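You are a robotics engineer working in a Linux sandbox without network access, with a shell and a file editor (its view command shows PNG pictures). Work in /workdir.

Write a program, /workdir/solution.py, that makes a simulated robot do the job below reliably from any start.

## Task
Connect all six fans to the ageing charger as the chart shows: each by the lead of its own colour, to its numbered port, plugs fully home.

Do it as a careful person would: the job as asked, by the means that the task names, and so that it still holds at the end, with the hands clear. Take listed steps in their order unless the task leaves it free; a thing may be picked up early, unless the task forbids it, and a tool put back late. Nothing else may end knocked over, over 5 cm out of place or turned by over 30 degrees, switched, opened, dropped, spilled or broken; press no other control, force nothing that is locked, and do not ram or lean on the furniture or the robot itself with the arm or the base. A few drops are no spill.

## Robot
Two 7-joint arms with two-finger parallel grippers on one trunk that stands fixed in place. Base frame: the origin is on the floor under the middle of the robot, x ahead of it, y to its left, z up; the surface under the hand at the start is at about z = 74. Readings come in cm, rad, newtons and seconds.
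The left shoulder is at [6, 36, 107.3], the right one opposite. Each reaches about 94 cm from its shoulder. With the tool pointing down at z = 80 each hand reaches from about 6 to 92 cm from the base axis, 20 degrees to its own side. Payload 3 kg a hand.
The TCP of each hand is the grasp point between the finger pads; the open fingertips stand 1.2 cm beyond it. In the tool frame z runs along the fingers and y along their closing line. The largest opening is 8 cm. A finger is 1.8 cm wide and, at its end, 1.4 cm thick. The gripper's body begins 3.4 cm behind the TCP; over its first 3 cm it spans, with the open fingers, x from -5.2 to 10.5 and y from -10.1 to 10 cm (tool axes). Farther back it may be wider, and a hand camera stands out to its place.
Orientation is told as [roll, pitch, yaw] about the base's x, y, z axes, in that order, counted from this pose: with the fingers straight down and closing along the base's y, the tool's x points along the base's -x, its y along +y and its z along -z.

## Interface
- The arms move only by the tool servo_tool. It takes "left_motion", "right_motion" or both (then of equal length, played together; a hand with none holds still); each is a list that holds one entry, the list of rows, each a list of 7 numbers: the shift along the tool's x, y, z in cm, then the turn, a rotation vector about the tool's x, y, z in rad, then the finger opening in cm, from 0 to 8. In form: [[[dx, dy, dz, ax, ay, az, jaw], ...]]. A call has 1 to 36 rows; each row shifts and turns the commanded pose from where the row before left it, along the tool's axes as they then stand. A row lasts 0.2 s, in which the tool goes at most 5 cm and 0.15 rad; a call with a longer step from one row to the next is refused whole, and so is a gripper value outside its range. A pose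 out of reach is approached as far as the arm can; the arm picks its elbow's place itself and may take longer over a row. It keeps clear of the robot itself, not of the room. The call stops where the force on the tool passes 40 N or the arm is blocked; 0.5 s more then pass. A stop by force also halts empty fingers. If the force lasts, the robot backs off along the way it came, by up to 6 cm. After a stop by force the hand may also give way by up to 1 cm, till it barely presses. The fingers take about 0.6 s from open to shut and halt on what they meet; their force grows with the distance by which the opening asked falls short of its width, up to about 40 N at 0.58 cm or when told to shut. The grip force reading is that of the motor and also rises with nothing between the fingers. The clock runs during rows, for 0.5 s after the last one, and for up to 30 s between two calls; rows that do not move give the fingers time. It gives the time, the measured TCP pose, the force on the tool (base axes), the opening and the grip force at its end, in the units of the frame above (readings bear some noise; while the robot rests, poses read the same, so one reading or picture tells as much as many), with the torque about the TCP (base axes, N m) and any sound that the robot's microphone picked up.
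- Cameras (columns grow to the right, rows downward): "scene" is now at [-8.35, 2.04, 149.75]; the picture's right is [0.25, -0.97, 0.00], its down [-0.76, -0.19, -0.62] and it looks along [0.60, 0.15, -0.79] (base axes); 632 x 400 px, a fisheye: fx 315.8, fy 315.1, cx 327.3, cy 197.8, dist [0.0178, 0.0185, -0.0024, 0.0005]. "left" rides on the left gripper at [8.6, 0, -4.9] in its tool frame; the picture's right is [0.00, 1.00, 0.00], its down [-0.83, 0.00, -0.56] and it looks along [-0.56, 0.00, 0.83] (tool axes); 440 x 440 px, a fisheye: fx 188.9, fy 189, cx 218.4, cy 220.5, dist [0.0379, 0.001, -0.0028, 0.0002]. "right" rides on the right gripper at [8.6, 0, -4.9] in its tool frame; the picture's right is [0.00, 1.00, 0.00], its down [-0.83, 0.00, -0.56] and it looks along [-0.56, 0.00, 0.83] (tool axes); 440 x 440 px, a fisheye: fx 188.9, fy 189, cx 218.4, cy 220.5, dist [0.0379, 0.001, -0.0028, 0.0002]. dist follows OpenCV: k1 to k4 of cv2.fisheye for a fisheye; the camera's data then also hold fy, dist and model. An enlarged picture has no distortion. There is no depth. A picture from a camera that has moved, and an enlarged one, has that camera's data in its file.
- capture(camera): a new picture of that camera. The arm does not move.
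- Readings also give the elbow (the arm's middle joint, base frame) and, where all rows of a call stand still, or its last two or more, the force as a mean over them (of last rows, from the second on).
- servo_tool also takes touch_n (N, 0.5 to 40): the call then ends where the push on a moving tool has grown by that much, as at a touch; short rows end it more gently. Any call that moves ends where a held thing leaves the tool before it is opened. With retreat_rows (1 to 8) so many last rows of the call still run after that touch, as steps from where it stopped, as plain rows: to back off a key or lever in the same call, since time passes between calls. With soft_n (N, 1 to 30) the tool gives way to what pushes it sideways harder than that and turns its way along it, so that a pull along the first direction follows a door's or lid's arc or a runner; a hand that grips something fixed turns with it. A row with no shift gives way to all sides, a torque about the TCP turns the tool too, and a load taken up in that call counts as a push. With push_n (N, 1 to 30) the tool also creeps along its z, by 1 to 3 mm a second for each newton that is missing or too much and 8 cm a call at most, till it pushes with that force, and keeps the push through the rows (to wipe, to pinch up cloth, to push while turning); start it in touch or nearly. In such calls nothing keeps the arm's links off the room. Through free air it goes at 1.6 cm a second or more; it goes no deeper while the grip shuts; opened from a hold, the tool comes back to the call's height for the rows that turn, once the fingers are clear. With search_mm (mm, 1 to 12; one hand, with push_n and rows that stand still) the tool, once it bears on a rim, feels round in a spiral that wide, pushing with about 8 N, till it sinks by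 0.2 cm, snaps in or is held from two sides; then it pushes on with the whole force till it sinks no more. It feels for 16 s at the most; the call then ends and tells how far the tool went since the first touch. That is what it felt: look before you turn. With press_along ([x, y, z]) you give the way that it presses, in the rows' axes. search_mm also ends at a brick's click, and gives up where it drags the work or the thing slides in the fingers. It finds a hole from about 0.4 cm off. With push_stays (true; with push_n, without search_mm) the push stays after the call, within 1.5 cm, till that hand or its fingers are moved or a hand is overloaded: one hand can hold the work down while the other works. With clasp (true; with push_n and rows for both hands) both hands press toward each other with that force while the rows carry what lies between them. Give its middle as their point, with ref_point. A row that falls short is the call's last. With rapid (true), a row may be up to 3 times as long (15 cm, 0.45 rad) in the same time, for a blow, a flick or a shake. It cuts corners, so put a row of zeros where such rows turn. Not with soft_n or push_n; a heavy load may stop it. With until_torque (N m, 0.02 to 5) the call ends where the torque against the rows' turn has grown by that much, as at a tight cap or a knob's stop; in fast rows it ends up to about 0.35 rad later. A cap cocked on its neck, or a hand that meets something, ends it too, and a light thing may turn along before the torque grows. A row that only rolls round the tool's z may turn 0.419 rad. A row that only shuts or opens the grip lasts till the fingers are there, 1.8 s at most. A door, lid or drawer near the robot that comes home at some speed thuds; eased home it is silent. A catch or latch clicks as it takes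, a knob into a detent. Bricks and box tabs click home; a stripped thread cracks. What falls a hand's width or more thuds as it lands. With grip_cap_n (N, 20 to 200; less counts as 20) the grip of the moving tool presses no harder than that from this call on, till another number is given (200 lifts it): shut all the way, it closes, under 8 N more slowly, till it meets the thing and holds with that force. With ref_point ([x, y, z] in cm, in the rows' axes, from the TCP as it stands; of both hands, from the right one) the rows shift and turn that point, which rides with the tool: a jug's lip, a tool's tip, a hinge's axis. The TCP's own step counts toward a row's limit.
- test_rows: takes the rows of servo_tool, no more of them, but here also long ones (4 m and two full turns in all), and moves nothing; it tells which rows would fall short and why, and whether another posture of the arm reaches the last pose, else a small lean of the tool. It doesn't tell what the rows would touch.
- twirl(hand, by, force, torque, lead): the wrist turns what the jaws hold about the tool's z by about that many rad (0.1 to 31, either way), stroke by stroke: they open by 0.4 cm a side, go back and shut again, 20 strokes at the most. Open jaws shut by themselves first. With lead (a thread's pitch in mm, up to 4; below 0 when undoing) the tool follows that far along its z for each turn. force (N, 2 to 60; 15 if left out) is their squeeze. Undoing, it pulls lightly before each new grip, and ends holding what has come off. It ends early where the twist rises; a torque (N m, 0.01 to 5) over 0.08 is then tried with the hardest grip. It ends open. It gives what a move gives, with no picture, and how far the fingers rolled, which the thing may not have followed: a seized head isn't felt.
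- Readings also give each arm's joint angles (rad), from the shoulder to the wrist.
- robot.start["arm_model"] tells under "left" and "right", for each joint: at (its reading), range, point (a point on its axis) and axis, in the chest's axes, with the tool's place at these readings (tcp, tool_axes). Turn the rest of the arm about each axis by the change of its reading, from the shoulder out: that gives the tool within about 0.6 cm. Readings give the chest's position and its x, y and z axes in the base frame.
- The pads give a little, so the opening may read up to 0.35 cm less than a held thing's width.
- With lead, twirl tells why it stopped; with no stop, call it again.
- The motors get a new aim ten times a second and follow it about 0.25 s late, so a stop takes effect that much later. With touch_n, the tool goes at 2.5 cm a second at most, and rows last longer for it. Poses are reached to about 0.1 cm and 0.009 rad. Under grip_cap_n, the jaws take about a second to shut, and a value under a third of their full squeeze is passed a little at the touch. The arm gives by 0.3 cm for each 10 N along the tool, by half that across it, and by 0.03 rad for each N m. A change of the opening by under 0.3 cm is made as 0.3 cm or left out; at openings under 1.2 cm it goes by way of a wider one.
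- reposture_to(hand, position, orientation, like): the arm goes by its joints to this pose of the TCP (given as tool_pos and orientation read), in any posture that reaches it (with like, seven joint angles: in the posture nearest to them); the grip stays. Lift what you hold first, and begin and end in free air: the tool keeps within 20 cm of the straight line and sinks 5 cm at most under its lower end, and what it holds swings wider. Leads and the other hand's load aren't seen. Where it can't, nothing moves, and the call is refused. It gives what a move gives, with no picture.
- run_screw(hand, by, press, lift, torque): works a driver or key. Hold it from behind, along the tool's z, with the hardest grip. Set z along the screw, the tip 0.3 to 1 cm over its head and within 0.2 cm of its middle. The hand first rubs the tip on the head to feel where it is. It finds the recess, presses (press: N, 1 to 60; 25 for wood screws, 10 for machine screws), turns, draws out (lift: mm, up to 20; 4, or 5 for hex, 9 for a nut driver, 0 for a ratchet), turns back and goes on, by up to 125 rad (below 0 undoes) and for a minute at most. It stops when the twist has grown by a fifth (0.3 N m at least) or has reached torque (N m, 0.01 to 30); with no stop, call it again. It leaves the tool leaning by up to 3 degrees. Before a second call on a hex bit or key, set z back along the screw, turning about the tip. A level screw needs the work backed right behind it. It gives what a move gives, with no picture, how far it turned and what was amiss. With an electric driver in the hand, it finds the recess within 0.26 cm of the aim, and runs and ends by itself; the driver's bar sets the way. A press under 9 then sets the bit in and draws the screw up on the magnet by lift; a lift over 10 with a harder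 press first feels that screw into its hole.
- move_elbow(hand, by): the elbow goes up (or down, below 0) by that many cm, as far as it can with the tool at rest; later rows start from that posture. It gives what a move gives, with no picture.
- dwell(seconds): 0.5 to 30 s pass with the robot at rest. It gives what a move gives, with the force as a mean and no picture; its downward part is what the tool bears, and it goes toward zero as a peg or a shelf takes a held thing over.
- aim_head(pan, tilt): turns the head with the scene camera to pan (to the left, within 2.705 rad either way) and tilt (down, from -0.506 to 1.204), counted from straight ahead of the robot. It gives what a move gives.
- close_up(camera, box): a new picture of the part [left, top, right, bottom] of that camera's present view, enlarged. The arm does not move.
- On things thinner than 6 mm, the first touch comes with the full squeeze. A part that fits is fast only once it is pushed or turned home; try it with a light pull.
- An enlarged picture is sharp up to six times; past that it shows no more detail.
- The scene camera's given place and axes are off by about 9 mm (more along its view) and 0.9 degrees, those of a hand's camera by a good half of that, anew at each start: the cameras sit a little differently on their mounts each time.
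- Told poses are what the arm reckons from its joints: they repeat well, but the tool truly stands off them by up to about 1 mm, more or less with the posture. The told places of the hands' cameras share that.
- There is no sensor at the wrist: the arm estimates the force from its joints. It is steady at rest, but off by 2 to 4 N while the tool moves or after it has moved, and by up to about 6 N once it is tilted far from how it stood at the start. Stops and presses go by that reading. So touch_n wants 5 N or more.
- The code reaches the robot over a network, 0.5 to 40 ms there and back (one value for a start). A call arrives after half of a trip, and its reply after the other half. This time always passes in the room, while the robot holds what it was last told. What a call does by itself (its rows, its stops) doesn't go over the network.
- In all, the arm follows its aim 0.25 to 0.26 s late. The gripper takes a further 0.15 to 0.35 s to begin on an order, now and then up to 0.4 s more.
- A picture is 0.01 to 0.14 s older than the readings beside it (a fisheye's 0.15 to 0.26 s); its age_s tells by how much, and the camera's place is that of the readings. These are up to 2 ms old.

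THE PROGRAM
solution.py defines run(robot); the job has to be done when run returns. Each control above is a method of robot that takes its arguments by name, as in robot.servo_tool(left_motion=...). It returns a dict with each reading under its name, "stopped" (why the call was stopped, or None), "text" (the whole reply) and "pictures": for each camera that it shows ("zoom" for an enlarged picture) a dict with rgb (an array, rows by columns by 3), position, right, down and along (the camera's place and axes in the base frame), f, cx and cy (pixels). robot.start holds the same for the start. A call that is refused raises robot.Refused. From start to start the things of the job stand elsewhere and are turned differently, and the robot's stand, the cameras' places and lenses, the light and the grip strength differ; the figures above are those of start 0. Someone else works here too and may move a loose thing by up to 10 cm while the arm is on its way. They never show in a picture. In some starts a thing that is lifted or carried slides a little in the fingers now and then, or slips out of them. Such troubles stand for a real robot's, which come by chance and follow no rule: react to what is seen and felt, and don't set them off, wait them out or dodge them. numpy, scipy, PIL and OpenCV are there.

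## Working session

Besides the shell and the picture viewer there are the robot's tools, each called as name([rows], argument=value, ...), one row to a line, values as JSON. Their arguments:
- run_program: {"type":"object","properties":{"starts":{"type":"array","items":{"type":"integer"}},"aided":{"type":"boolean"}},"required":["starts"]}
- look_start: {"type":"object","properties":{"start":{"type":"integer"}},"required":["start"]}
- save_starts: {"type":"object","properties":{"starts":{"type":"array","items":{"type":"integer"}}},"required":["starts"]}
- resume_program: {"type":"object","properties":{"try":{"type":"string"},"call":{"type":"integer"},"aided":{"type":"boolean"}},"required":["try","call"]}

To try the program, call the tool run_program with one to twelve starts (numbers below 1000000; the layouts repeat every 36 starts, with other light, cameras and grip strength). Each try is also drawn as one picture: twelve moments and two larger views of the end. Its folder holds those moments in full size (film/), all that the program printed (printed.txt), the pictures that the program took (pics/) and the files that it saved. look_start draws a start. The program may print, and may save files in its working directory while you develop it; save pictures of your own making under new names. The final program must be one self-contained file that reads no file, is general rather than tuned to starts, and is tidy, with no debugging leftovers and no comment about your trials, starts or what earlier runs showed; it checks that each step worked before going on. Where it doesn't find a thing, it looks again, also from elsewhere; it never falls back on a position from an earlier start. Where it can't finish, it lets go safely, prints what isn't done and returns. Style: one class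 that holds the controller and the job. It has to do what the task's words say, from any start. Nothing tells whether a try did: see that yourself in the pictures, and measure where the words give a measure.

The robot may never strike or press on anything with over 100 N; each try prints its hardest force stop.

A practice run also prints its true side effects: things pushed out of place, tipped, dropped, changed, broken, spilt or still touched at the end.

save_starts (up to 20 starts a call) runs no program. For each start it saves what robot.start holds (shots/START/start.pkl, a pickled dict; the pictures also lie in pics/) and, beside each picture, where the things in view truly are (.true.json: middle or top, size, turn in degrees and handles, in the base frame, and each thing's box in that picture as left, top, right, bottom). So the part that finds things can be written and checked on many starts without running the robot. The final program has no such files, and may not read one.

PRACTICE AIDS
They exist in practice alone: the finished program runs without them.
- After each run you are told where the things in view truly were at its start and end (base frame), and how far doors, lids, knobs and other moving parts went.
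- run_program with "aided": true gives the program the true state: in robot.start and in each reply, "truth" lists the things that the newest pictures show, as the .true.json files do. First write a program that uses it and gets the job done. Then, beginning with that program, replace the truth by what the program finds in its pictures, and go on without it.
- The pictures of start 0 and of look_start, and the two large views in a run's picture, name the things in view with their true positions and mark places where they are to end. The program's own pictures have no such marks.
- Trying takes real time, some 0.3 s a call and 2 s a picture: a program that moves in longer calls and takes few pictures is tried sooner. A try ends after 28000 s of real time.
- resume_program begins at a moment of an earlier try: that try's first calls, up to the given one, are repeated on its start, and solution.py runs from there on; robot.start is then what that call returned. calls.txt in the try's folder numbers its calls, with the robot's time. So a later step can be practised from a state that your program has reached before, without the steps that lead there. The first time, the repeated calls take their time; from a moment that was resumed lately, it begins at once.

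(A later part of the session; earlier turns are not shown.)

View /workdir/tmp/m1.png

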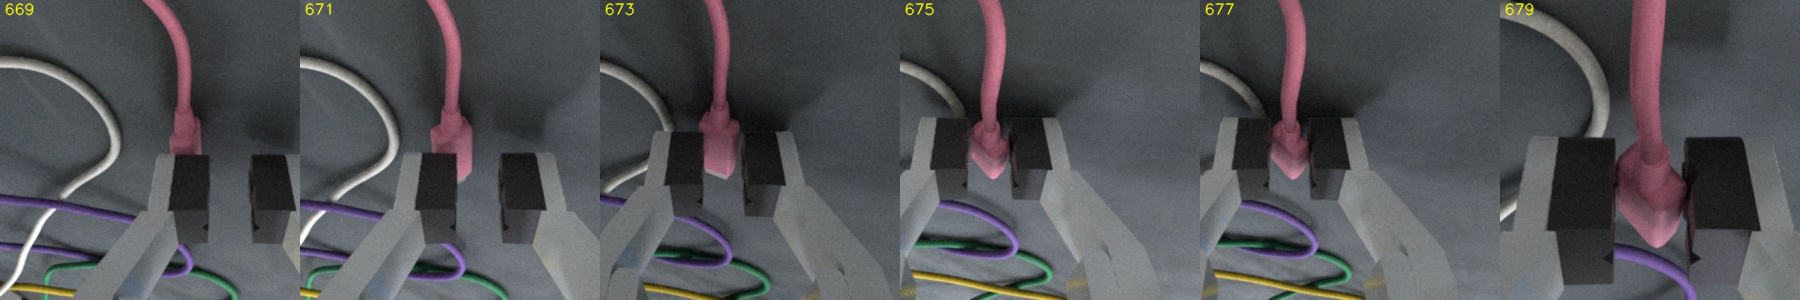

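View /workdir/tmp/m.png

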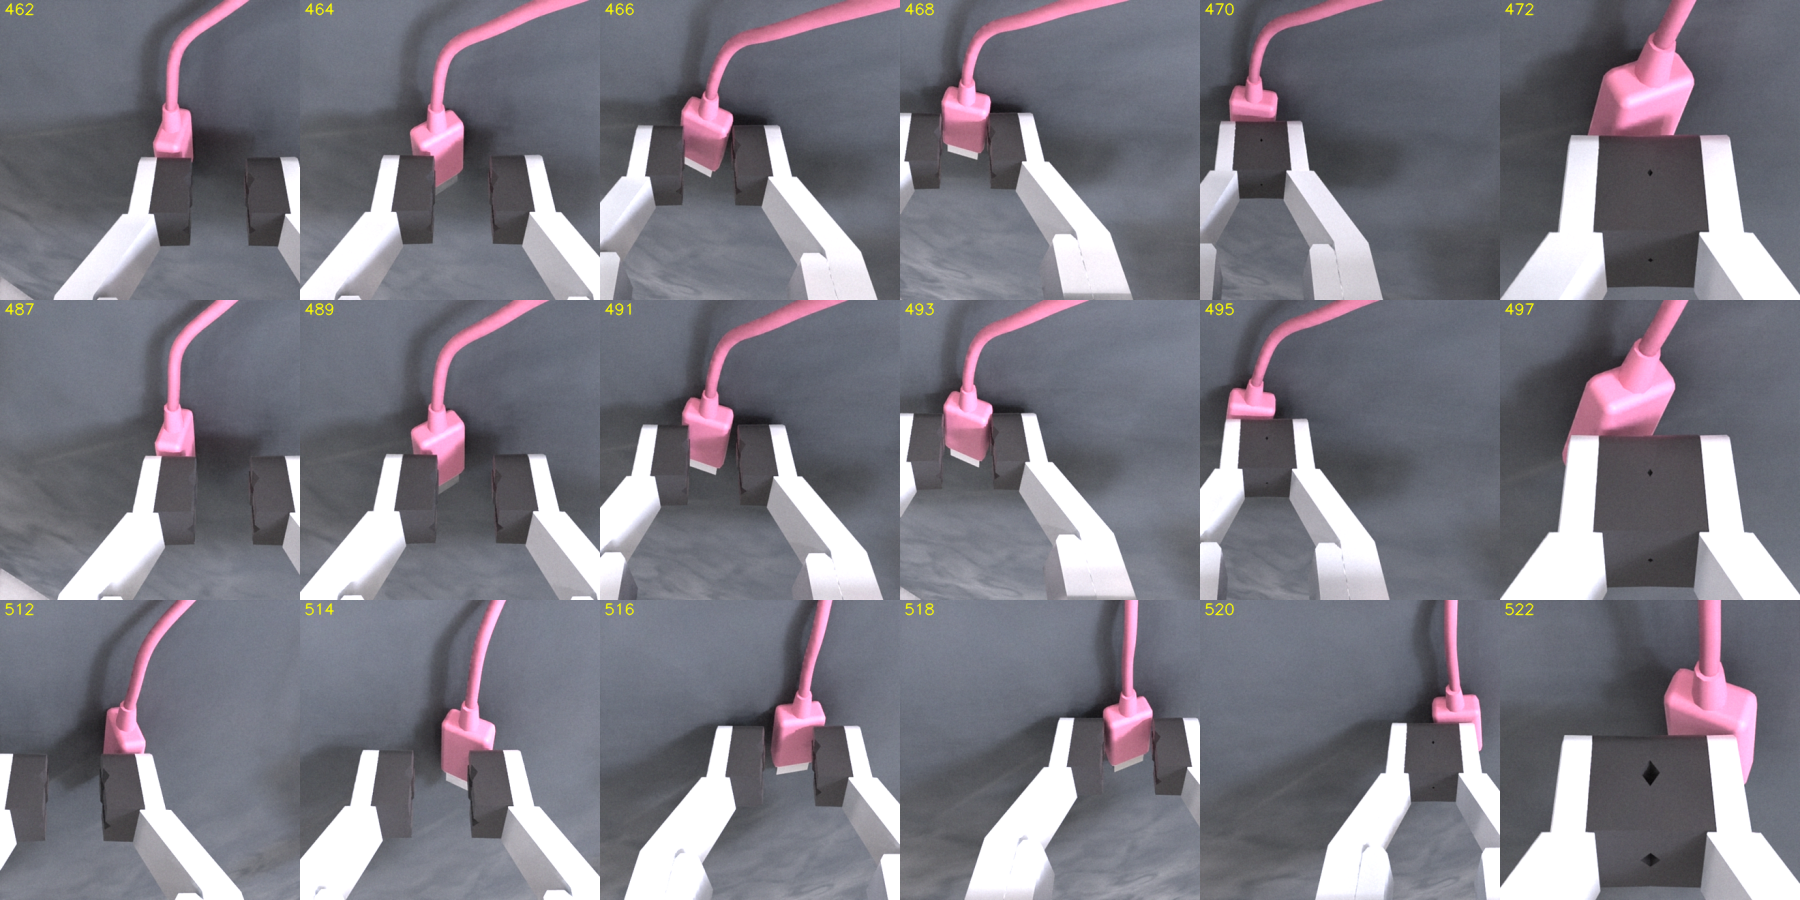

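```bash
cd /workdir && wc -l src/*.py && cat src/00_head.py src/10_arms.py
```

```text
   96 src/00_head.py
  219 src/10_arms.py
  201 src/20_survey.py
  168 src/30_find.py
  132 src/40_fit.py
  298 src/50_grasp.py
  189 src/60_insert.py
  138 src/70_job.py
 1441 total
"""Connects six fans to the ageing charger, as the chart behind it shows.

Lengths are in cm. Poses are 4 x 4 matrices with x ahead, y to the left and z up:
the bench's origin lies on the table under the middle of the charger's face, a hand's at its
TCP, a port's in its mouth and a plug's in the middle of its body, with x toward the metal.
"""
import collections
import contextlib
import functools
import itertools

import cv2
import numpy as np
from scipy import ndimage
from scipy.optimize import least_squares, linear_sum_assignment
from scipy.spatial.transform import Rotation

# The robot
HANDS = ("left", "right")
SIDE = {"left": 1, "right": -1}
TOOL_AXES = np.diag([-1.0, 1.0, -1.0])
FINGER_TIP, FINGER_WIDTH, FINGER_THICKNESS, PAD_TOP = 1.2, 1.8, 1.65, 0.6
WRIST_REACH, WRIST_RANGE = 70.5, (-3.0, 1.9)
TABLE_Z = 74.0

# The leads: the wide plug goes into the charger, the narrow one into the fan
ENDS = ("wide", "narrow")
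PLUG_SIZE = {"wide": (2.6, 1.6, 0.8), "narrow": (2.35, 1.2, 0.65)}
ROUNDING = 0.15
METAL = {"wide": 0.9, "narrow": 0.65}
LEAD_COLOURS = {"blue": (0.8, 1.3, 1.85), "yellow": (2.4, 2.0, 0.58), "green": (0.8, 1.55, 1.1),
                "purple": (1.38, 1.02, 1.7), "white": (2.5, 2.35, 2.2), "pink": (2.2, 1.33, 1.5)}
COLOURS = tuple(LEAD_COLOURS)

# The bench, in its own axes, and the chart's digits as 5 x 8 patterns of ink
PORT_SIZE = {"wide": (1.33, 0.58), "narrow": (0.96, 0.38)}
RECESS = {"wide": 0.0, "narrow": 0.15}
CHARGER_PORTS = [(0.0, y, 4.0) for y in (7.5, 4.5, 1.5, -1.5, -4.5, -7.5)]
FAN_PORTS = [(0.0, y, 5.0) for y in (28.5, 21.5, 14.5, -14.5, -21.5, -28.5)]
FAN_COLOURS = {"blue": (0.95, 1.01, 1.04), "yellow": (1.24, 1.08, 0.67), "green": (0.94, 1.08, 0.99),
               "purple": (1.01, 0.96, 1.03), "white": (1.04, 1.0, 0.96), "pink": (1.19, 0.91, 0.9)}
CHART_X = 15.0
DIGITS = ("15982 99993 24994 02995 02996 01898 01899 01799", "49960 99794 98395 22594 02980 18920 49854 69999",
          "49961 99695 33496 00993 11497 79199 59799 17994", "18981 29991 39891 58593 86593 98896 66798 00295",
          "99992 89662 79651 69796 23198 79289 59798 16884", "48861 88694 98152 99772 79797 79298 59698 17994")

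# Looking: the head's (pan, tilt), a hand camera's (distance, bearing, elevation), and labels of pixels
HEAD_VIEWS = ((0.0, 0.8), (0.3, 0.75), (-0.3, 0.75), (0.0, 0.55), (0.0, 1.0))
CHARGER_VIEWS = ((30, 0, 0.7), (23, -0.2, 0.7), (18, 0.4, 0.65), (15, -0.2, 1.0), (18, -0.9, 0.65),
                 (27, -0.3, 0.8), (21, 0.1, 0.55), (25, 0.3, 0.6))
RACK_VIEWS = ((17, 0, 0.6), (20, -0.3, 0.6), (14, 0.2, 0.7))
BARE, ITSELF, UNSEEN = -1, -2, -3
CELL = 0.12

# Handling: heights over the table, grips, the (roll, height) that tips a cable off a finger, and patience
SAFE_HEIGHT, CARRY_HEIGHT, LAY_HEIGHT = 10.5, 8.0, 1.4
LOW_TIP, HIGH_TIP = 0.12, 0.42
REAR_HOLD = -1.8
SKEWS = (0, 0.15, -0.15, 0.3, -0.3, 0.6, -0.6, 0.85, -0.85, 1.1, -1.1)
TIPS = ((0.8, 11), (1.1, 13), (1.3, 14), (1.3, 17))
STILL = 4
ATTEMPTS, ROUNDS = 16, 12


def pose(x=0.0, y=0.0, z=0.0, roll=0.0, pitch=0.0, yaw=0.0):
    matrix = np.eye(4)
    matrix[:3, :3] = Rotation.from_euler("xyz", [roll, pitch, yaw]).as_matrix()
    matrix[:3, 3] = x, y, z
    return matrix


def angles(matrix):
    return Rotation.from_matrix(matrix[:3, :3]).as_euler("xyz")


def placed(matrix, points):
    return np.asarray(points, float) @ matrix[:3, :3].T + matrix[:3, 3]


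def inverse(matrix):
    return np.linalg.inv(matrix)


def lifted(matrix, height):
    """The pose, raised to at least that height over the table."""
    return pose(z=max(0, TABLE_Z + height - matrix[2, 3])) @ matrix


def levelled(matrix, height):
    """The pose, set upright at that height over the table."""
    return pose(*matrix[:2, 3], TABLE_Z + height, yaw=angles(matrix)[2])


def grid(*axes):
    return np.stack(np.meshgrid(*axes, indexing="ij"), -1)


class ChargerJob:
    def __init__(self, robot):
        self.robot = robot
        self.state = robot.start
        self.aim = {hand: self.hand_pose(hand) for hand in HANDS}
        self.jaw = {hand: 8.0 for hand in HANDS}
        self.snapped = self.in_doubt = False
        self.shoulders = {hand: np.add(robot.start["chest position"], robot.start["arm_model"][hand]["point"][0])
                          for hand in HANDS}
        self.posture = {hand: [float(angle) for angle in robot.start[hand + "_joint angles"]] for hand in HANDS}
        self.lens = {hand: robot.start["pictures"][hand] for hand in HANDS}
        self.mount = {hand: inverse(self.aim[hand]) @ self.told_pose(self.lens[hand]) for hand in HANDS}
        self.mount_error = {camera: np.eye(4) for camera in HANDS + ("scene",)}
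        self.balance = {camera: np.ones(3, np.float32) for camera in self.mount_error}
        self.bench = None
        self.benches = {}
        self.ports = {}
        self.plugs = {}
        self.seated = set()
        self.barred = collections.defaultdict(list)
        self.attempts = collections.Counter()
        self.missed = collections.defaultdict(list)
        self.awkward = collections.defaultdict(list)
        self.presses = collections.Counter()
        self.toppled = collections.Counter()
        self.unable = {}
        self.slack = {}
        self.chart = {}
        self.active = None

    # ---------------------------------------------------------------- arms

    def call(self, control, **arguments):
        self.state = getattr(self.robot, control)(**arguments)
        self.snapped |= "snap" in str(self.state.get("heard"))
        self.in_doubt |= "pop" in str(self.state.get("heard"))
        return self.state["stopped"]

    def hand_pose(self, hand):
        return pose(*self.state[hand + "_tool_pos"], *self.state[hand + "_orientation"])

    def force(self, hand):
        return np.array(self.state[hand + "_ft_force"])

    def rows(self, hand, targets, step, turn):
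        """The rows that lead through the poses; a wide turn goes the way round that the wrist allows."""
        here, rows, targets = self.aim[hand].copy(), [], list(targets)
        while targets:
            turning = (self.wrist_angle(hand, targets[0]) - self.wrist_angle(hand, here)) * SIDE[hand]
            detour = pose(*here[:3, 3], *angles(here) + [0, 0, np.sign(turning)])
            target = detour if abs(turning) > 2 else targets.pop(0)
            shift = target[:3, 3] - here[:3, 3]
            spin = Rotation.from_matrix(here[:3, :3].T @ target[:3, :3]).as_rotvec()
            count = int(max(1, np.ceil(np.linalg.norm(shift) / step), np.ceil(np.linalg.norm(spin) / turn)))
            axes = here[:3, :3]
            for _ in range(count):
                rows.append([*(TOOL_AXES @ axes.T @ shift / count), *(TOOL_AXES @ spin / count), self.jaw[hand]])
                axes = axes @ Rotation.from_rotvec(spin / count).as_matrix()
            here = target
        return [[float(value) for value in row] for row in rows]

    def move(self, hand, *targets, jaw=None, step=4.8, turn=0.145, settle=0, pressing=False, **options):
        """Moves through the poses; returns why it was stopped, or None."""
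        if jaw is not None:
            self.jaw[hand] = float(np.clip(jaw, 0, 8))
        rows = self.rows(hand, targets, step, turn) + [[0.0] * 6 + [self.jaw[hand]]] * settle
        for first in range(0, len(rows), 36):
            stopped = self.call("servo_tool", **{hand + "_motion": [rows[first:first + 36]]}, **options)
            if stopped:
                if "blocked" in stopped:
                    self.call("move_elbow", hand=hand, by=20)
                self.aim[hand] = self.hand_pose(hand)
                return stopped
        if targets:
            self.aim[hand] = targets[-1]
        if pressing or self.arrived(hand):
            return None
        self.call("dwell", seconds=1)
        if self.arrived(hand):
            return None
        self.note("fell short", hand, (inverse(self.aim[hand]) @ self.hand_pose(hand))[:3, 3], angles(inverse(self.aim[hand]) @ self.hand_pose(hand)), self.force(hand))
        self.aim[hand] = self.hand_pose(hand)
        return "fell short"

    def arrived(self, hand):
        off = inverse(self.aim[hand]) @ self.hand_pose(hand)
        return np.linalg.norm(off[:3, 3]) < 0.85 and np.linalg.norm(angles(off)) < 0.04

    def overreach(self, hand, target):
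        """By how much the wrist would have to go beyond its easy reach for this pose."""
        x, y, z = placed(inverse(target), self.shoulders[hand]) - [0, 0, 20.7]
        return np.hypot(np.hypot(x, y) - 8.8, z) - WRIST_REACH

    def wrist_angle(self, hand, target):
        """The angle of the arm's last joint that gives the hand this heading."""
        x, y, _ = target[:3, 3] - self.shoulders[hand]
        least = np.mean(WRIST_RANGE) - np.pi
        return ((angles(target)[2] - np.arctan2(y, x)) * SIDE[hand] - least) % (2 * np.pi) + least

    def wrist_turns(self, hand, target):
        return WRIST_RANGE[0] < self.wrist_angle(hand, target) < WRIST_RANGE[1]

    def within_reach(self, hand, target):
        """The pose, drawn toward the arm's own side of the trunk as far as its reach asks."""
        while self.overreach(hand, target) > 0 and target[0, 3] > 30:
            target = pose(-0.4, 0.2 * SIDE[hand]) @ target
        return target

    def set_jaw(self, hand, opening):
        self.move(hand, jaw=opening, settle=1, pressing=True)
        return self.state[hand + "_grip_width"]

    def ease_open(self, hand, opening):
        """Opens the fingers in small steps; returns why they were stopped, or None."""
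        width = self.state[hand + "_grip_width"]
        for step in np.linspace(width, opening, max(1, int((opening - width) / 0.45)) + 1)[1:]:
            if stopped := self.move(hand, jaw=step, settle=1, pressing=True):
                return stopped
        return None

    def raised(self, hand, height):
        return lifted(self.aim[hand], height)

    def travel(self, hand, target, height):
        """Rises and goes through free air to a pose, in a new posture if need be; returns whether it got near."""
        def near():
            off = inverse(target) @ self.hand_pose(hand)
            return np.linalg.norm(off[:3, 3]) < 8 and np.linalg.norm(angles(off)) < 0.3

        stopped = self.move(hand, self.raised(hand, height), target, settle=STILL)
        if stopped and "limit" in stopped:
            raise RuntimeError(f"the {hand} hand met something")
        if not near():
            target = lifted(target, 20)
            self.move(hand, self.raised(hand, 20))
            with contextlib.suppress(self.robot.Refused):
                self.call("reposture_to", hand=hand, position=target[:3, 3].tolist(),
                          orientation=angles(target).tolist(), like=self.posture[hand])
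                self.aim[hand] = self.hand_pose(hand)
        self.aim[hand] = pose(*(self.hand_pose(hand) - self.aim[hand])[:3, 3] / 2) @ self.aim[hand]
        return near()

    def park(self, hand):
        if not self.travel(hand, pose(44, 47 * SIDE[hand], TABLE_Z + 26), 17):
            raise RuntimeError(f"the {hand} arm can't make way")
        if self.active == hand:
            self.active = None

    def use(self, hand):
        if self.active not in (None, hand):
            self.park(self.active)
        self.active = hand
        self.bench = self.benches.get(hand, self.bench)

    # ---------------------------------------------------------------- cameras

    @staticmethod
    def told_pose(picture):
        matrix = np.eye(4)
        axes = np.array([picture["right"], picture["down"], picture["along"]], float).T
        matrix[:3, :3] = Rotation.from_matrix(axes).as_matrix()
        matrix[:3, 3] = picture["position"]
        return matrix

    def as_view(self, camera, picture):
        view = dict(picture, camera=camera, told=self.told_pose(picture))
        view["pose"] = view["told"] @ self.mount_error[camera]
        if camera in HANDS:
            view["hand"] = view["told"] @ inverse(self.mount[camera])
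        return view

    def capture(self, camera):
        return self.as_view(camera, self.robot.capture(camera=camera)["pictures"][camera])

    def close_up(self, camera, points, whole=None):
        """An enlarged view of the part of the room that holds these points."""
        if whole is None:
            whole = dict(self.lens[camera], pose=self.hand_pose(camera) @ self.mount[camera] @ self.mount_error[camera])
        pixels = self.project(whole, np.reshape(points, (-1, 3)))
        size = np.array(whole["rgb"].shape[1::-1])
        low = np.clip(np.floor(pixels.min(0)), 0, size - 24)
        high = np.clip(np.ceil(pixels.max(0)), low + 23, size - 1)
        reply = self.robot.close_up(camera=camera, box=[int(value) for value in (*low, *high)])
        return self.as_view(camera, reply["pictures"]["zoom"])

    @staticmethod
    def project(view, points):
        local = (np.asarray(points, float) - view["pose"][:3, 3]) @ view["pose"][:3, :3]
        if view.get("model") == "fisheye":
            across = np.maximum(np.linalg.norm(local[..., :2], axis=-1), 1e-9)
            angle = np.arctan2(across, local[..., 2])
            scale = angle * np.polyval([*view["dist"][::-1], 1], angle ** 2) / across
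        else:
            scale = 1 / np.maximum(local[..., 2], 1e-3)
        return local[..., :2] * scale[..., None] * [view["f"], view.get("fy", view["f"])] + [view["cx"], view["cy"]]

    @staticmethod
    def on_plane(view, pixels, point, normal):
        """Where the rays through these pixels of an enlarged view meet a plane."""
        pixels = np.asarray(pixels, float)
        local = np.concatenate([(pixels - [view["cx"], view["cy"]]) / view["f"], np.ones_like(pixels[..., :1])], -1)
        rays, origin = local @ view["pose"][:3, :3].T, view["pose"][:3, 3]
        return origin + rays * (((point - origin) @ normal) / (rays @ normal))[..., None]

    @staticmethod
    def sample(image, pixels, outside=0.0):
        pixels = np.asarray(pixels, np.float32)
        flat = pixels.reshape(-1, pixels.shape[-2], 2)
        values = cv2.remap(image, flat[..., 0], flat[..., 1], cv2.INTER_LINEAR, borderValue=(outside,) * 3)
        return values.reshape(pixels.shape[:-1] + image.shape[2:])

    def seen_at(self, view, points, image=None, outside=0.0):
        image = view["rgb"].astype(np.float32) if image is None else image
        return self.sample(image, self.project(view, points), outside)

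    @staticmethod
    def box(frame, xs, ys, zs):
        return placed(frame, grid(xs, ys, zs).reshape(-1, 3))
```

```bash
cd /workdir && cat src/50_grasp.py
```

```text
    # ---------------------------------------------------------------- what lies round a plug

    def strands(self, views, plug, key):
        """For each colour, the points round a plug at which the views agree on a cable or another plug."""
        heights = np.arange(-1.5, 6, 0.16)
        points = placed(levelled(plug, 0), grid(np.arange(-8.5, 5, CELL), np.arange(-6, 6, CELL), heights))
        labels = []
        for view in views:
            label = np.pad(self.labels(view, plug, key), 1, constant_values=UNSEEN)
            pixels = np.clip(self.project(view, points).round() + 1, 0, np.array(label.shape[::-1]) - 1).astype(int)
            labels.append(label[pixels[..., 1], pixels[..., 0]])
        labels = np.array(labels)
        excused = ((labels == UNSEEN) & (heights < 4)) | ((labels != BARE) & (heights < plug[2, 3] - TABLE_Z + 0.2))
        before_face = self.on_bench(points)[..., 0] < -0.5
        found = {}
        for index, colour in enumerate(COLOURS):
            votes = labels == index
            agreed = (votes | excused | ((labels == ITSELF) & (colour == key[0]))).all(0)
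            taken = before_face & (votes.sum(0) > 1) & agreed
            runs = ndimage.label(taken, np.pad(np.ones((1, 1, 3)), ((1, 1), (1, 1), (0, 0))))[0][taken] - 1
            middles = np.array([np.bincount(runs, axis) / np.bincount(runs) for axis in points[taken].T]).T
            found[colour] = middles[(np.bincount(runs) > 1) & (middles[:, 2] > TABLE_Z - 0.3)]
        return found

    @staticmethod
    def follow_cable(points, plug, kind):
        """Poses along the cable that leaves a plug, and which of the points lie on it."""
        course = [plug @ pose(x=-PLUG_SIZE[kind][0] / 2 - back) for back in (0.1, 0.7)]
        while len(course) < 12:
            near = points[np.linalg.norm((points - placed(course[-1], [-0.7, 0, 0])) * [1, 1, 0.6], axis=1) < 0.5]
            if len(near) < 3:
                break
            x, y, z = course[-2][:3, 3] - near.mean(0)
            course.append(pose(*near.mean(0), pitch=-np.arctan2(z, np.hypot(x, y)), yaw=np.arctan2(y, x)))
        gaps = np.linalg.norm((points[:, None] - np.array(course)[:, :3, 3]) * [1, 1, 0.6], axis=2)
        return course[3::2], gaps.min(1) < 0.65

    def other_plugs(self, view, key):
        """Points on the loose plugs round a plug, with their metal, which looks much like the table."""
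        middle, span, points = self.on_bench(self.plugs[key][:3, 3]), np.arange(-7, 7, 0.15), []
        for colour in filter(self.loose_ends, COLOURS):
            found = self.spot_plugs([view], colour, self.loose_ends(colour), middle[0] + span, middle[1] + span)
            for (_, kind), plug in found.items():
                length, width, height = np.array(PLUG_SIZE[kind]) / 2
                if colour != key[0] or np.linalg.norm((plug - self.plugs[key])[:2, 3]) > 1.1:
                    xs, ys = np.arange(-length, length + METAL[kind], CELL), np.arange(-width, width, CELL)
                    points.append(self.box(plug, xs, ys, [height - 0.3]))
        return points

    def surroundings(self, views, key):
        """Places to hold a plug's own cable by, and the points of all else that lies or hangs round it."""
        strands = self.strands(views, self.plugs[key], key)
        course, own = self.follow_cable(strands[key[0]], self.plugs[key], key[1])
        strands[key[0]] = strands[key[0]][~own]
        return course, np.concatenate([*strands.values(), *self.other_plugs(views[0], key)])

    # ---------------------------------------------------------------- picking up and laying down

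    def neighbours(self, key):
        """The plugs whose ports are so near that they leave no room for a finger."""
        return {other for other, port in self.ports.items() if 0 < abs(self.ports[key][1, 3] - port[1, 3]) < 4}

    def has_neighbour(self, key):
        return bool(self.neighbours(key) & self.seated)

    def holds_for(self, key):
        """Where along the plug the fingers may stand while it goes in, the best place first."""
        if key[1] == "narrow":
            return -0.8, -0.4, -1.2, -0.1, -1.55
        return (REAR_HOLD,) if self.has_neighbour(key) else (-1.1, -0.7, -1.4, -0.3, REAR_HOLD)

    def home(self, key):
        """The pose of a plug that is fully in its port."""
        return self.bench @ self.ports[key] @ pose(x=RECESS[key[1]] - PLUG_SIZE[key[1]][0] / 2)

    def reaches_port(self, hand, key):
        return self.overreach(hand, self.home(key) @ pose(self.holds_for(key)[0] + 0.5, 0, 1)) < 1

    def body_clears(self, target):
        """Whether the gripper's hub, rail and camera keep off the table, the charger, the fans and the seated plugs."""
        solids = [self.box(self.bench, [0, 1.5], np.arange(-31, 31.1, 0.5), [7.3])]
        for key in self.seated:
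            length, width, height = np.array(PLUG_SIZE[key[1]]) / 2
            solids.append(self.box(self.home(key), [-length, 0], [-width, width], [height]))
            solids.append(self.box(self.home(key), [-length - 0.8], [0], [0.25]))
        x, y, z = placed(inverse(target), np.concatenate(solids)).T
        hub, rail = (np.hypot(x, y) < 5.6) & (z > 4.05), (np.abs(x) < 2) & (np.abs(y) < 10.4) & (z > 3)
        camera = (x < 0) & (x > -11) & (np.abs(y) < 3.5) & (z > 3)
        lowest = self.box(target, [-10.5, 2], [-10, 10], [3.2])[:, 2].min()
        return not (hub | rail | camera).any() and lowest > TABLE_Z + 1.2

    def can_stand(self, hand, target):
        return self.overreach(hand, target) < 1 and self.wrist_turns(hand, target) and self.body_clears(target)

    def finger_pose(self, place, height, tip, skew, lean, on_cable):
        """The hand's pose round a place on a plug or its cable, with the fingertips that far over its underside."""
        _, pitch, yaw = angles(place)
        target = pose(*place[:3, 3], pitch=pitch * lean, yaw=yaw + skew) @ pose(z=FINGER_TIP + tip - height / 2)
        lowest = self.box(target, [-FINGER_WIDTH / 2, FINGER_WIDTH / 2], [0], [-FINGER_TIP])[:, 2].min() - TABLE_Z
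        if place[2, 3] < TABLE_Z + 0.5:
            return pose(z=(0.05 if on_cable else tip) - lowest) @ target
        return pose(z=max(0, tip - lowest) - 0.2 * on_cable) @ target

    def grips(self, hand, key, course):
        """All ways to take a plug: (place along it, cost, hand's pose, width to hold, whether it can go in so)."""
        plug = self.plugs[key]
        holds = self.holds_for(key) if self.reaches_port(hand, key) and abs(angles(plug)[0]) < 0.65 else ()
        size = np.abs(plug[2, [[2, 1], [1, 2]]]) @ PLUG_SIZE[key[1]][1:] / np.hypot(*plug[2, 1:3])
        places = {along: (plug @ pose(x=along), *size) for along in holds + (-0.5, 0.2, -1.2, 0.9, REAR_HOLD)}
        places.update({-3.0 - index: (place, 0.6, 0.5) for index, place in enumerate(course)})
        for along, tip, skew, lean in itertools.product(places, (LOW_TIP, HIGH_TIP), SKEWS, (1, 0.6, 0)):
            place, width, height = places[along]
            on_cable, by_rear = along < REAR_HOLD, along < -1.5
            too_skew = abs(skew) > 0.7 and abs(along) > 0.6 and not on_cable
            if too_skew or (by_rear and tip == HIGH_TIP) or (on_cable and lean):
                continue
            target = self.finger_pose(place, height, tip, skew, lean, on_cable)
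            if not self.can_stand(hand, target):
                continue
            slant = abs(angles(place)[1]) * (1 - lean)
            direct = along in holds and abs(skew) < (0.2 if along == REAR_HOLD else 0.4) and slant < 0.16
            if direct:
                cost = 0.1 * holds.index(along) + (6 if by_rear else 2) * abs(skew) + slant
            else:
                cost = 2 + 0.1 * abs(along + 0.5) + on_cable * -along / 3 + 1.4 * abs(skew)
            cost += 0.8 * (tip == HIGH_TIP) + 0.01 * (1 - lean)
            yield along, cost, target, width / np.cos(skew) + FINGER_WIDTH * abs(np.tan(skew)), direct

    def choose_grip(self, hand, key, course, others):
        """The least crowded way to take a plug: (place along it, hand's pose, opening, whether it can go in so)."""
        low = others[others[:, 2] < self.plugs[key][2, 3] + PLUG_SIZE[key[1]][2] / 2 + 0.25]
        thickness, choices = FINGER_THICKNESS + 0.15 * len(self.barred[key]), []
        for along, cost, target, across, direct in self.grips(hand, key, course):
            cost += sum(np.interp(abs(along - failed), [0.3, 1.2], [3, 0]) for failed in self.barred[key])
            x, y, z = placed(inverse(target), low).T
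            beside = (np.abs(x) < FINGER_WIDTH / 2 + 0.05) & (z > -FINGER_TIP - 0.08)
            for play in (0.4, 0.22):
                hit = (beside & (np.abs(y) < across / 2 + play + thickness)).sum() * CELL ** 2
                crowding = min(6 * hit, 3 + hit)
                choices.append((cost + crowding + 0.2 * (play < 0.3), along, target, across + 2 * play, direct))
        best = min(choices, key=lambda choice: choice[0], default=None)
        self.note("grip", best and (round(best[0], 2), float(best[1]), round(best[2][2, 3] - TABLE_Z - FINGER_TIP, 2), round(best[3], 2), best[4], angles(inverse(self.plugs[key]) @ best[2])))
        return best and best[1:]

    def way_in(self, over, opening, others):
        """Where the shut fingers can come down to push aside the cables that hang over a plug; None if none does."""
        x, y, z = placed(inverse(over), others).T
        x, y = x[z > -FINGER_TIP - 0.1], y[z > -FINGER_TIP - 0.1]

        def crowding(ahead, aside, gap):
            beside = np.abs(x - ahead) < FINGER_WIDTH / 2 + 0.4
            return (beside & (np.abs(y - aside) < gap / 2 + FINGER_THICKNESS + 0.25)).sum()

        if crowding(0, 0, opening) < 4:
            return None
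        shifts = sorted(grid(np.arange(-4, 3.1, 0.5), np.arange(-4, 4.1, 0.5)).reshape(-1, 2),
                        key=lambda shift: np.linalg.norm(shift) + 0.5 * crowding(*shift, 0))
        return next(filter(self.body_clears, (over @ pose(*shift) for shift in shifts)), over)

    def take(self, hand, key, target, opening, others):
        """Comes down round a plug and shuts the fingers on it; returns whether they hold something."""
        top = self.plugs[key][2, 3] + np.abs(self.plugs[key][2, 1:3]) @ PLUG_SIZE[key[1]][1:] / 2
        over = pose(z=max(0.5, top + FINGER_TIP + 0.2 - target[2, 3])) @ target
        entry = self.way_in(over, opening, others)
        self.note("entry", None if entry is None else (inverse(over) @ entry)[:2, 3])
        first, jaw = (over, opening) if entry is None else (entry, 0)
        if self.move(hand, lifted(first, SAFE_HEIGHT), first @ pose(z=5.5), jaw=jaw, settle=1):
            return False
        if self.move(hand, first @ pose(z=1.5), first @ pose(z=0.5), first, step=2, settle=1 + (entry is None)):
            return False
        if entry is not None and (self.move(hand, over, step=0.8, settle=1) or self.ease_open(hand, opening)):
            return False
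        lag = pose(*(over - self.hand_pose(hand))[:3, 3])
        self.move(hand, lag @ target, step=0.2, touch_n=7, settle=1, pressing=True)
        short = (inverse(target) @ self.hand_pose(hand))[2, 3]
        self.note("down", lag[:3, 3], (inverse(target) @ self.hand_pose(hand))[:3, 3])
        return short < 0.45 and self.set_jaw(hand, 0) > 0.12

    def lift_out(self, hand, key, others):
        """Lifts a plug, drawing it back first from under any cable; returns why it was stopped, or None."""
        tip = placed(inverse(self.aim[hand]) @ self.plugs[key], [PLUG_SIZE[key[1]][0] / 2 + METAL[key[1]], 0, 0])
        x, y, z = placed(inverse(self.aim[hand]), others).T
        over = x[(x > -0.5) & (x < tip[0] + 0.3) & (np.abs(y - tip[1]) < 0.8) & (z > tip[2] + 0.6)]
        start = pose(z=0.7) @ self.aim[hand]
        back = start @ pose(x=-min(tip[0] + 0.6 - over.min(), 4.5)) if len(over) > 3 else start
        back = back if self.can_stand(hand, back) else start
        self.note("unhook", (inverse(start) @ back)[0, 3])
        return self.move(hand, start, back, lifted(back, CARRY_HEIGHT), step=1.5, pressing=True)

    def hooked_side(self, hand):
        """The side of the finger that has a cable lying across its pad or its link, or zero."""
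        sides, half = (1, -1), self.state[hand + "_grip_width"] / 2
        along, out = grid(np.arange(-0.6, 0.55, 0.1), np.arange(0.15, 2.7, 0.05)).reshape(-1, 2).T
        bands = [np.stack([along, side * (half + out), np.interp(out, [1.2, 2.7], [PAD_TOP, 2])], 1) for side in sides]
        view = self.close_up(hand, placed(self.hand_pose(hand), bands))
        bright, tint = (self.seen_at(view, placed(view["hand"], bands), layer) for layer in self.tints(view))
        hues = [self.hue_match(tint, 3.0, colour) for colour in COLOURS if colour != "white"]
        coloured = (np.max(hues, 0) > 0.5) & (bright > 25)
        white = bright > np.median(bright[:, out > 1.3], 1).max() * np.where(out < 0.68, 0.85, 1.6)
        covered = (coloured | white).mean(1)
        self.note("pads", covered)
        return sides[covered.argmax()] if covered.max() > 0.02 else 0

    def rise(self, hand):
        """Lifts the empty hand, and tips off any cable that has caught on a finger."""
        self.move(hand, pose(z=1.5) @ self.aim[hand], self.raised(hand, SAFE_HEIGHT), step=2.5)
        back = np.clip(self.on_bench(self.aim[hand][:3, 3])[0] + 16, 0, 8)
        unturn = pose(yaw=-np.clip(angles(self.aim[hand])[2], -0.6, 0.6))
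        start = self.drawn_back(self.aim[hand], back) @ unturn
        for roll, height in TIPS:
            side = self.hooked_side(hand)
            if not side:
                break
            upright = levelled(start, height) @ pose(y=side * 3)
            self.move(hand, self.raised(hand, height), upright @ pose(roll=side * roll), jaw=8, step=1.5, settle=STILL)
            self.move(hand, upright, settle=2)
            self.in_doubt = True

    def let_go(self, hand):
        self.ease_open(hand, self.state[hand + "_grip_width"] + 0.92)
        self.rise(hand)

    def anchor(self, view, key, xs, ys):
        """Follows a loose plug's cable over the table; returns the point that it gets to and the length up to there."""
        frame, cell, spots = self.bench @ pose(z=0.5), xs[1] - xs[0], grid(xs, ys)
        mask = self.top_view([view], lambda view: view["masks"][key[0]], frame, xs, ys)
        lead = ndimage.binary_dilation(mask > 0.15, iterations=2)
        plug = self.on_plane(view, self.project(view, self.plugs[key][:3, 3]), frame[:3, 3], frame[:3, 2])
        away = np.linalg.norm(spots - placed(inverse(frame), plug)[:2], axis=2)
        front = reached = away <= away.min() + 1
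        length = 1.0
        for step in range(int(17 / cell)):
            stride = ndimage.generate_binary_structure(2, 1 + step % 2)
            grown = ndimage.binary_dilation(reached, stride) & lead & ~reached
            if grown.any():
                front, reached, length = grown, reached | grown, length + cell
        return spots[front][away[front].argmax()], length

    def trail(self, key, target):
        """How far ahead of the fingers a plug lies once they have shut at this pose."""
        x, y, _ = placed(inverse(target), self.plugs[key][:3, 3])
        return np.copysign(np.hypot(x, y), x)

    def free_spot(self, hand, key, target):
        """Where the hand can lay a plug taken at this pose: clear of others, its cable drawn rather than pushed."""
        plug, cell = self.plugs[key], 0.25
        here = self.on_bench(plug[:3, 3])
        self.hover(hand, placed(self.bench, [min(here[0] - 10, -20), here[1], 26]))
        view = self.read_table(self.close_up(hand, self.box(self.bench, [-28, -2], here[1] + np.array([-17, 17]), [0])))
        xs, ys = np.arange(-36, -0.5, cell), np.arange(-46, 46, cell)
        anchor, length = self.anchor(view, key, xs, ys)
        tangled = abs(angles(plug)[0]) > 0.4 or here[2] > 2
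        others = view["clutter"] * (1 - 0.8 * cv2.dilate(view["masks"][key[0]], np.ones((5, 5))))
        layers = [self.top_view([view], lambda _: others, self.bench @ pose(z=z), xs, ys) for z in (0.3, 0.8, 2.2)]
        clutter = np.abs(layers).mean(0)
        spots = grid(xs + 1, ys)
        x, y = np.moveaxis(spots, -1, 0)

        def distance(point):
            return np.linalg.norm(spots - point[:2], axis=2)

        near, far = (ndimage.uniform_filter(clutter, size, mode="constant", cval=1) for size in ((16, 24), (24, 32)))
        cost = np.interp(x, [-12, -7], [1, 0.5]) * (50 * near + 12 * far)
        cost += sum(4 * np.exp(-(distance(self.on_bench(self.plugs[other][:3, 3])) / 4) ** 2)
                    for other in self.plugs if other != key)
        cost += sum(4 * np.exp(-(distance(point) / 5) ** 2) for point in self.awkward[key])
        self.awkward[key].append(here)
        cost += 0.22 * distance(here) + 0.03 * np.abs(y - self.ports[key][1, 3])
        cost += 0.6 * np.maximum(length + 7 * tangled - distance(anchor), 0)
        cost[(x > -7) | (distance(self.ports[key[0], ENDS[key[1] == "wide"]][:, 3]) > 38)] = np.inf
        leeway = np.interp(x, [-12, -7], [1.2, 0.5])
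        yaws = np.clip(np.arctan2(y - anchor[1], x - anchor[0]), -leeway, leeway)
        pitch = np.clip(angles(plug)[1], 0, 0.4)
        takers = [taker for taker in HANDS if self.reaches_port(taker, key)] or HANDS
        self.note("anchor", anchor, length, tangled)
        self.note("keep", dict(plugs=dict(self.plugs), key=key, target=target, seated=set(self.seated)))
        for index in np.argsort(cost, axis=None)[:6000]:
            spot = self.bench @ pose(x.flat[index], y.flat[index], LAY_HEIGHT, yaw=yaws.flat[index])
            next_grips = [pose(x=0.8) @ pose(*spot[:3, 3], pitch=pitch, yaw=yaw) @ pose(x=-0.8)
                          for yaw in (angles(spot)[2], np.clip(angles(plug)[2], -1.3, 1.3))]
            rest = spot @ pose(x=-self.trail(key, target))
            can_take = (all(self.can_stand(taker, grip) for grip in next_grips) for taker in takers)
            if self.can_stand(hand, rest) and any(can_take):
                return rest
        return levelled(target, LAY_HEIGHT)

    def lay_down(self, hand, target):
        """Carries what the hand holds over the hanging cables to a pose on the table, and leaves it there."""
        while not self.body_clears(target):
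            target = self.drawn_back(target, 0.5)
        self.note("lay", self.on_bench(target[:3, 3]), angles(target)[2])
        way = self.raised(hand, CARRY_HEIGHT), lifted(target, CARRY_HEIGHT), lifted(target, LAY_HEIGHT + 2.5)
        if not self.move(hand, *way, step=1.5, turn=0.1):
            self.move(hand, pose(z=0.4) @ target, step=0.3, touch_n=7, settle=1, pressing=True)
        if self.state[hand + "_grip_width"] < 0.6:
            self.set_jaw(hand, 4.5)
        self.let_go(hand)
```

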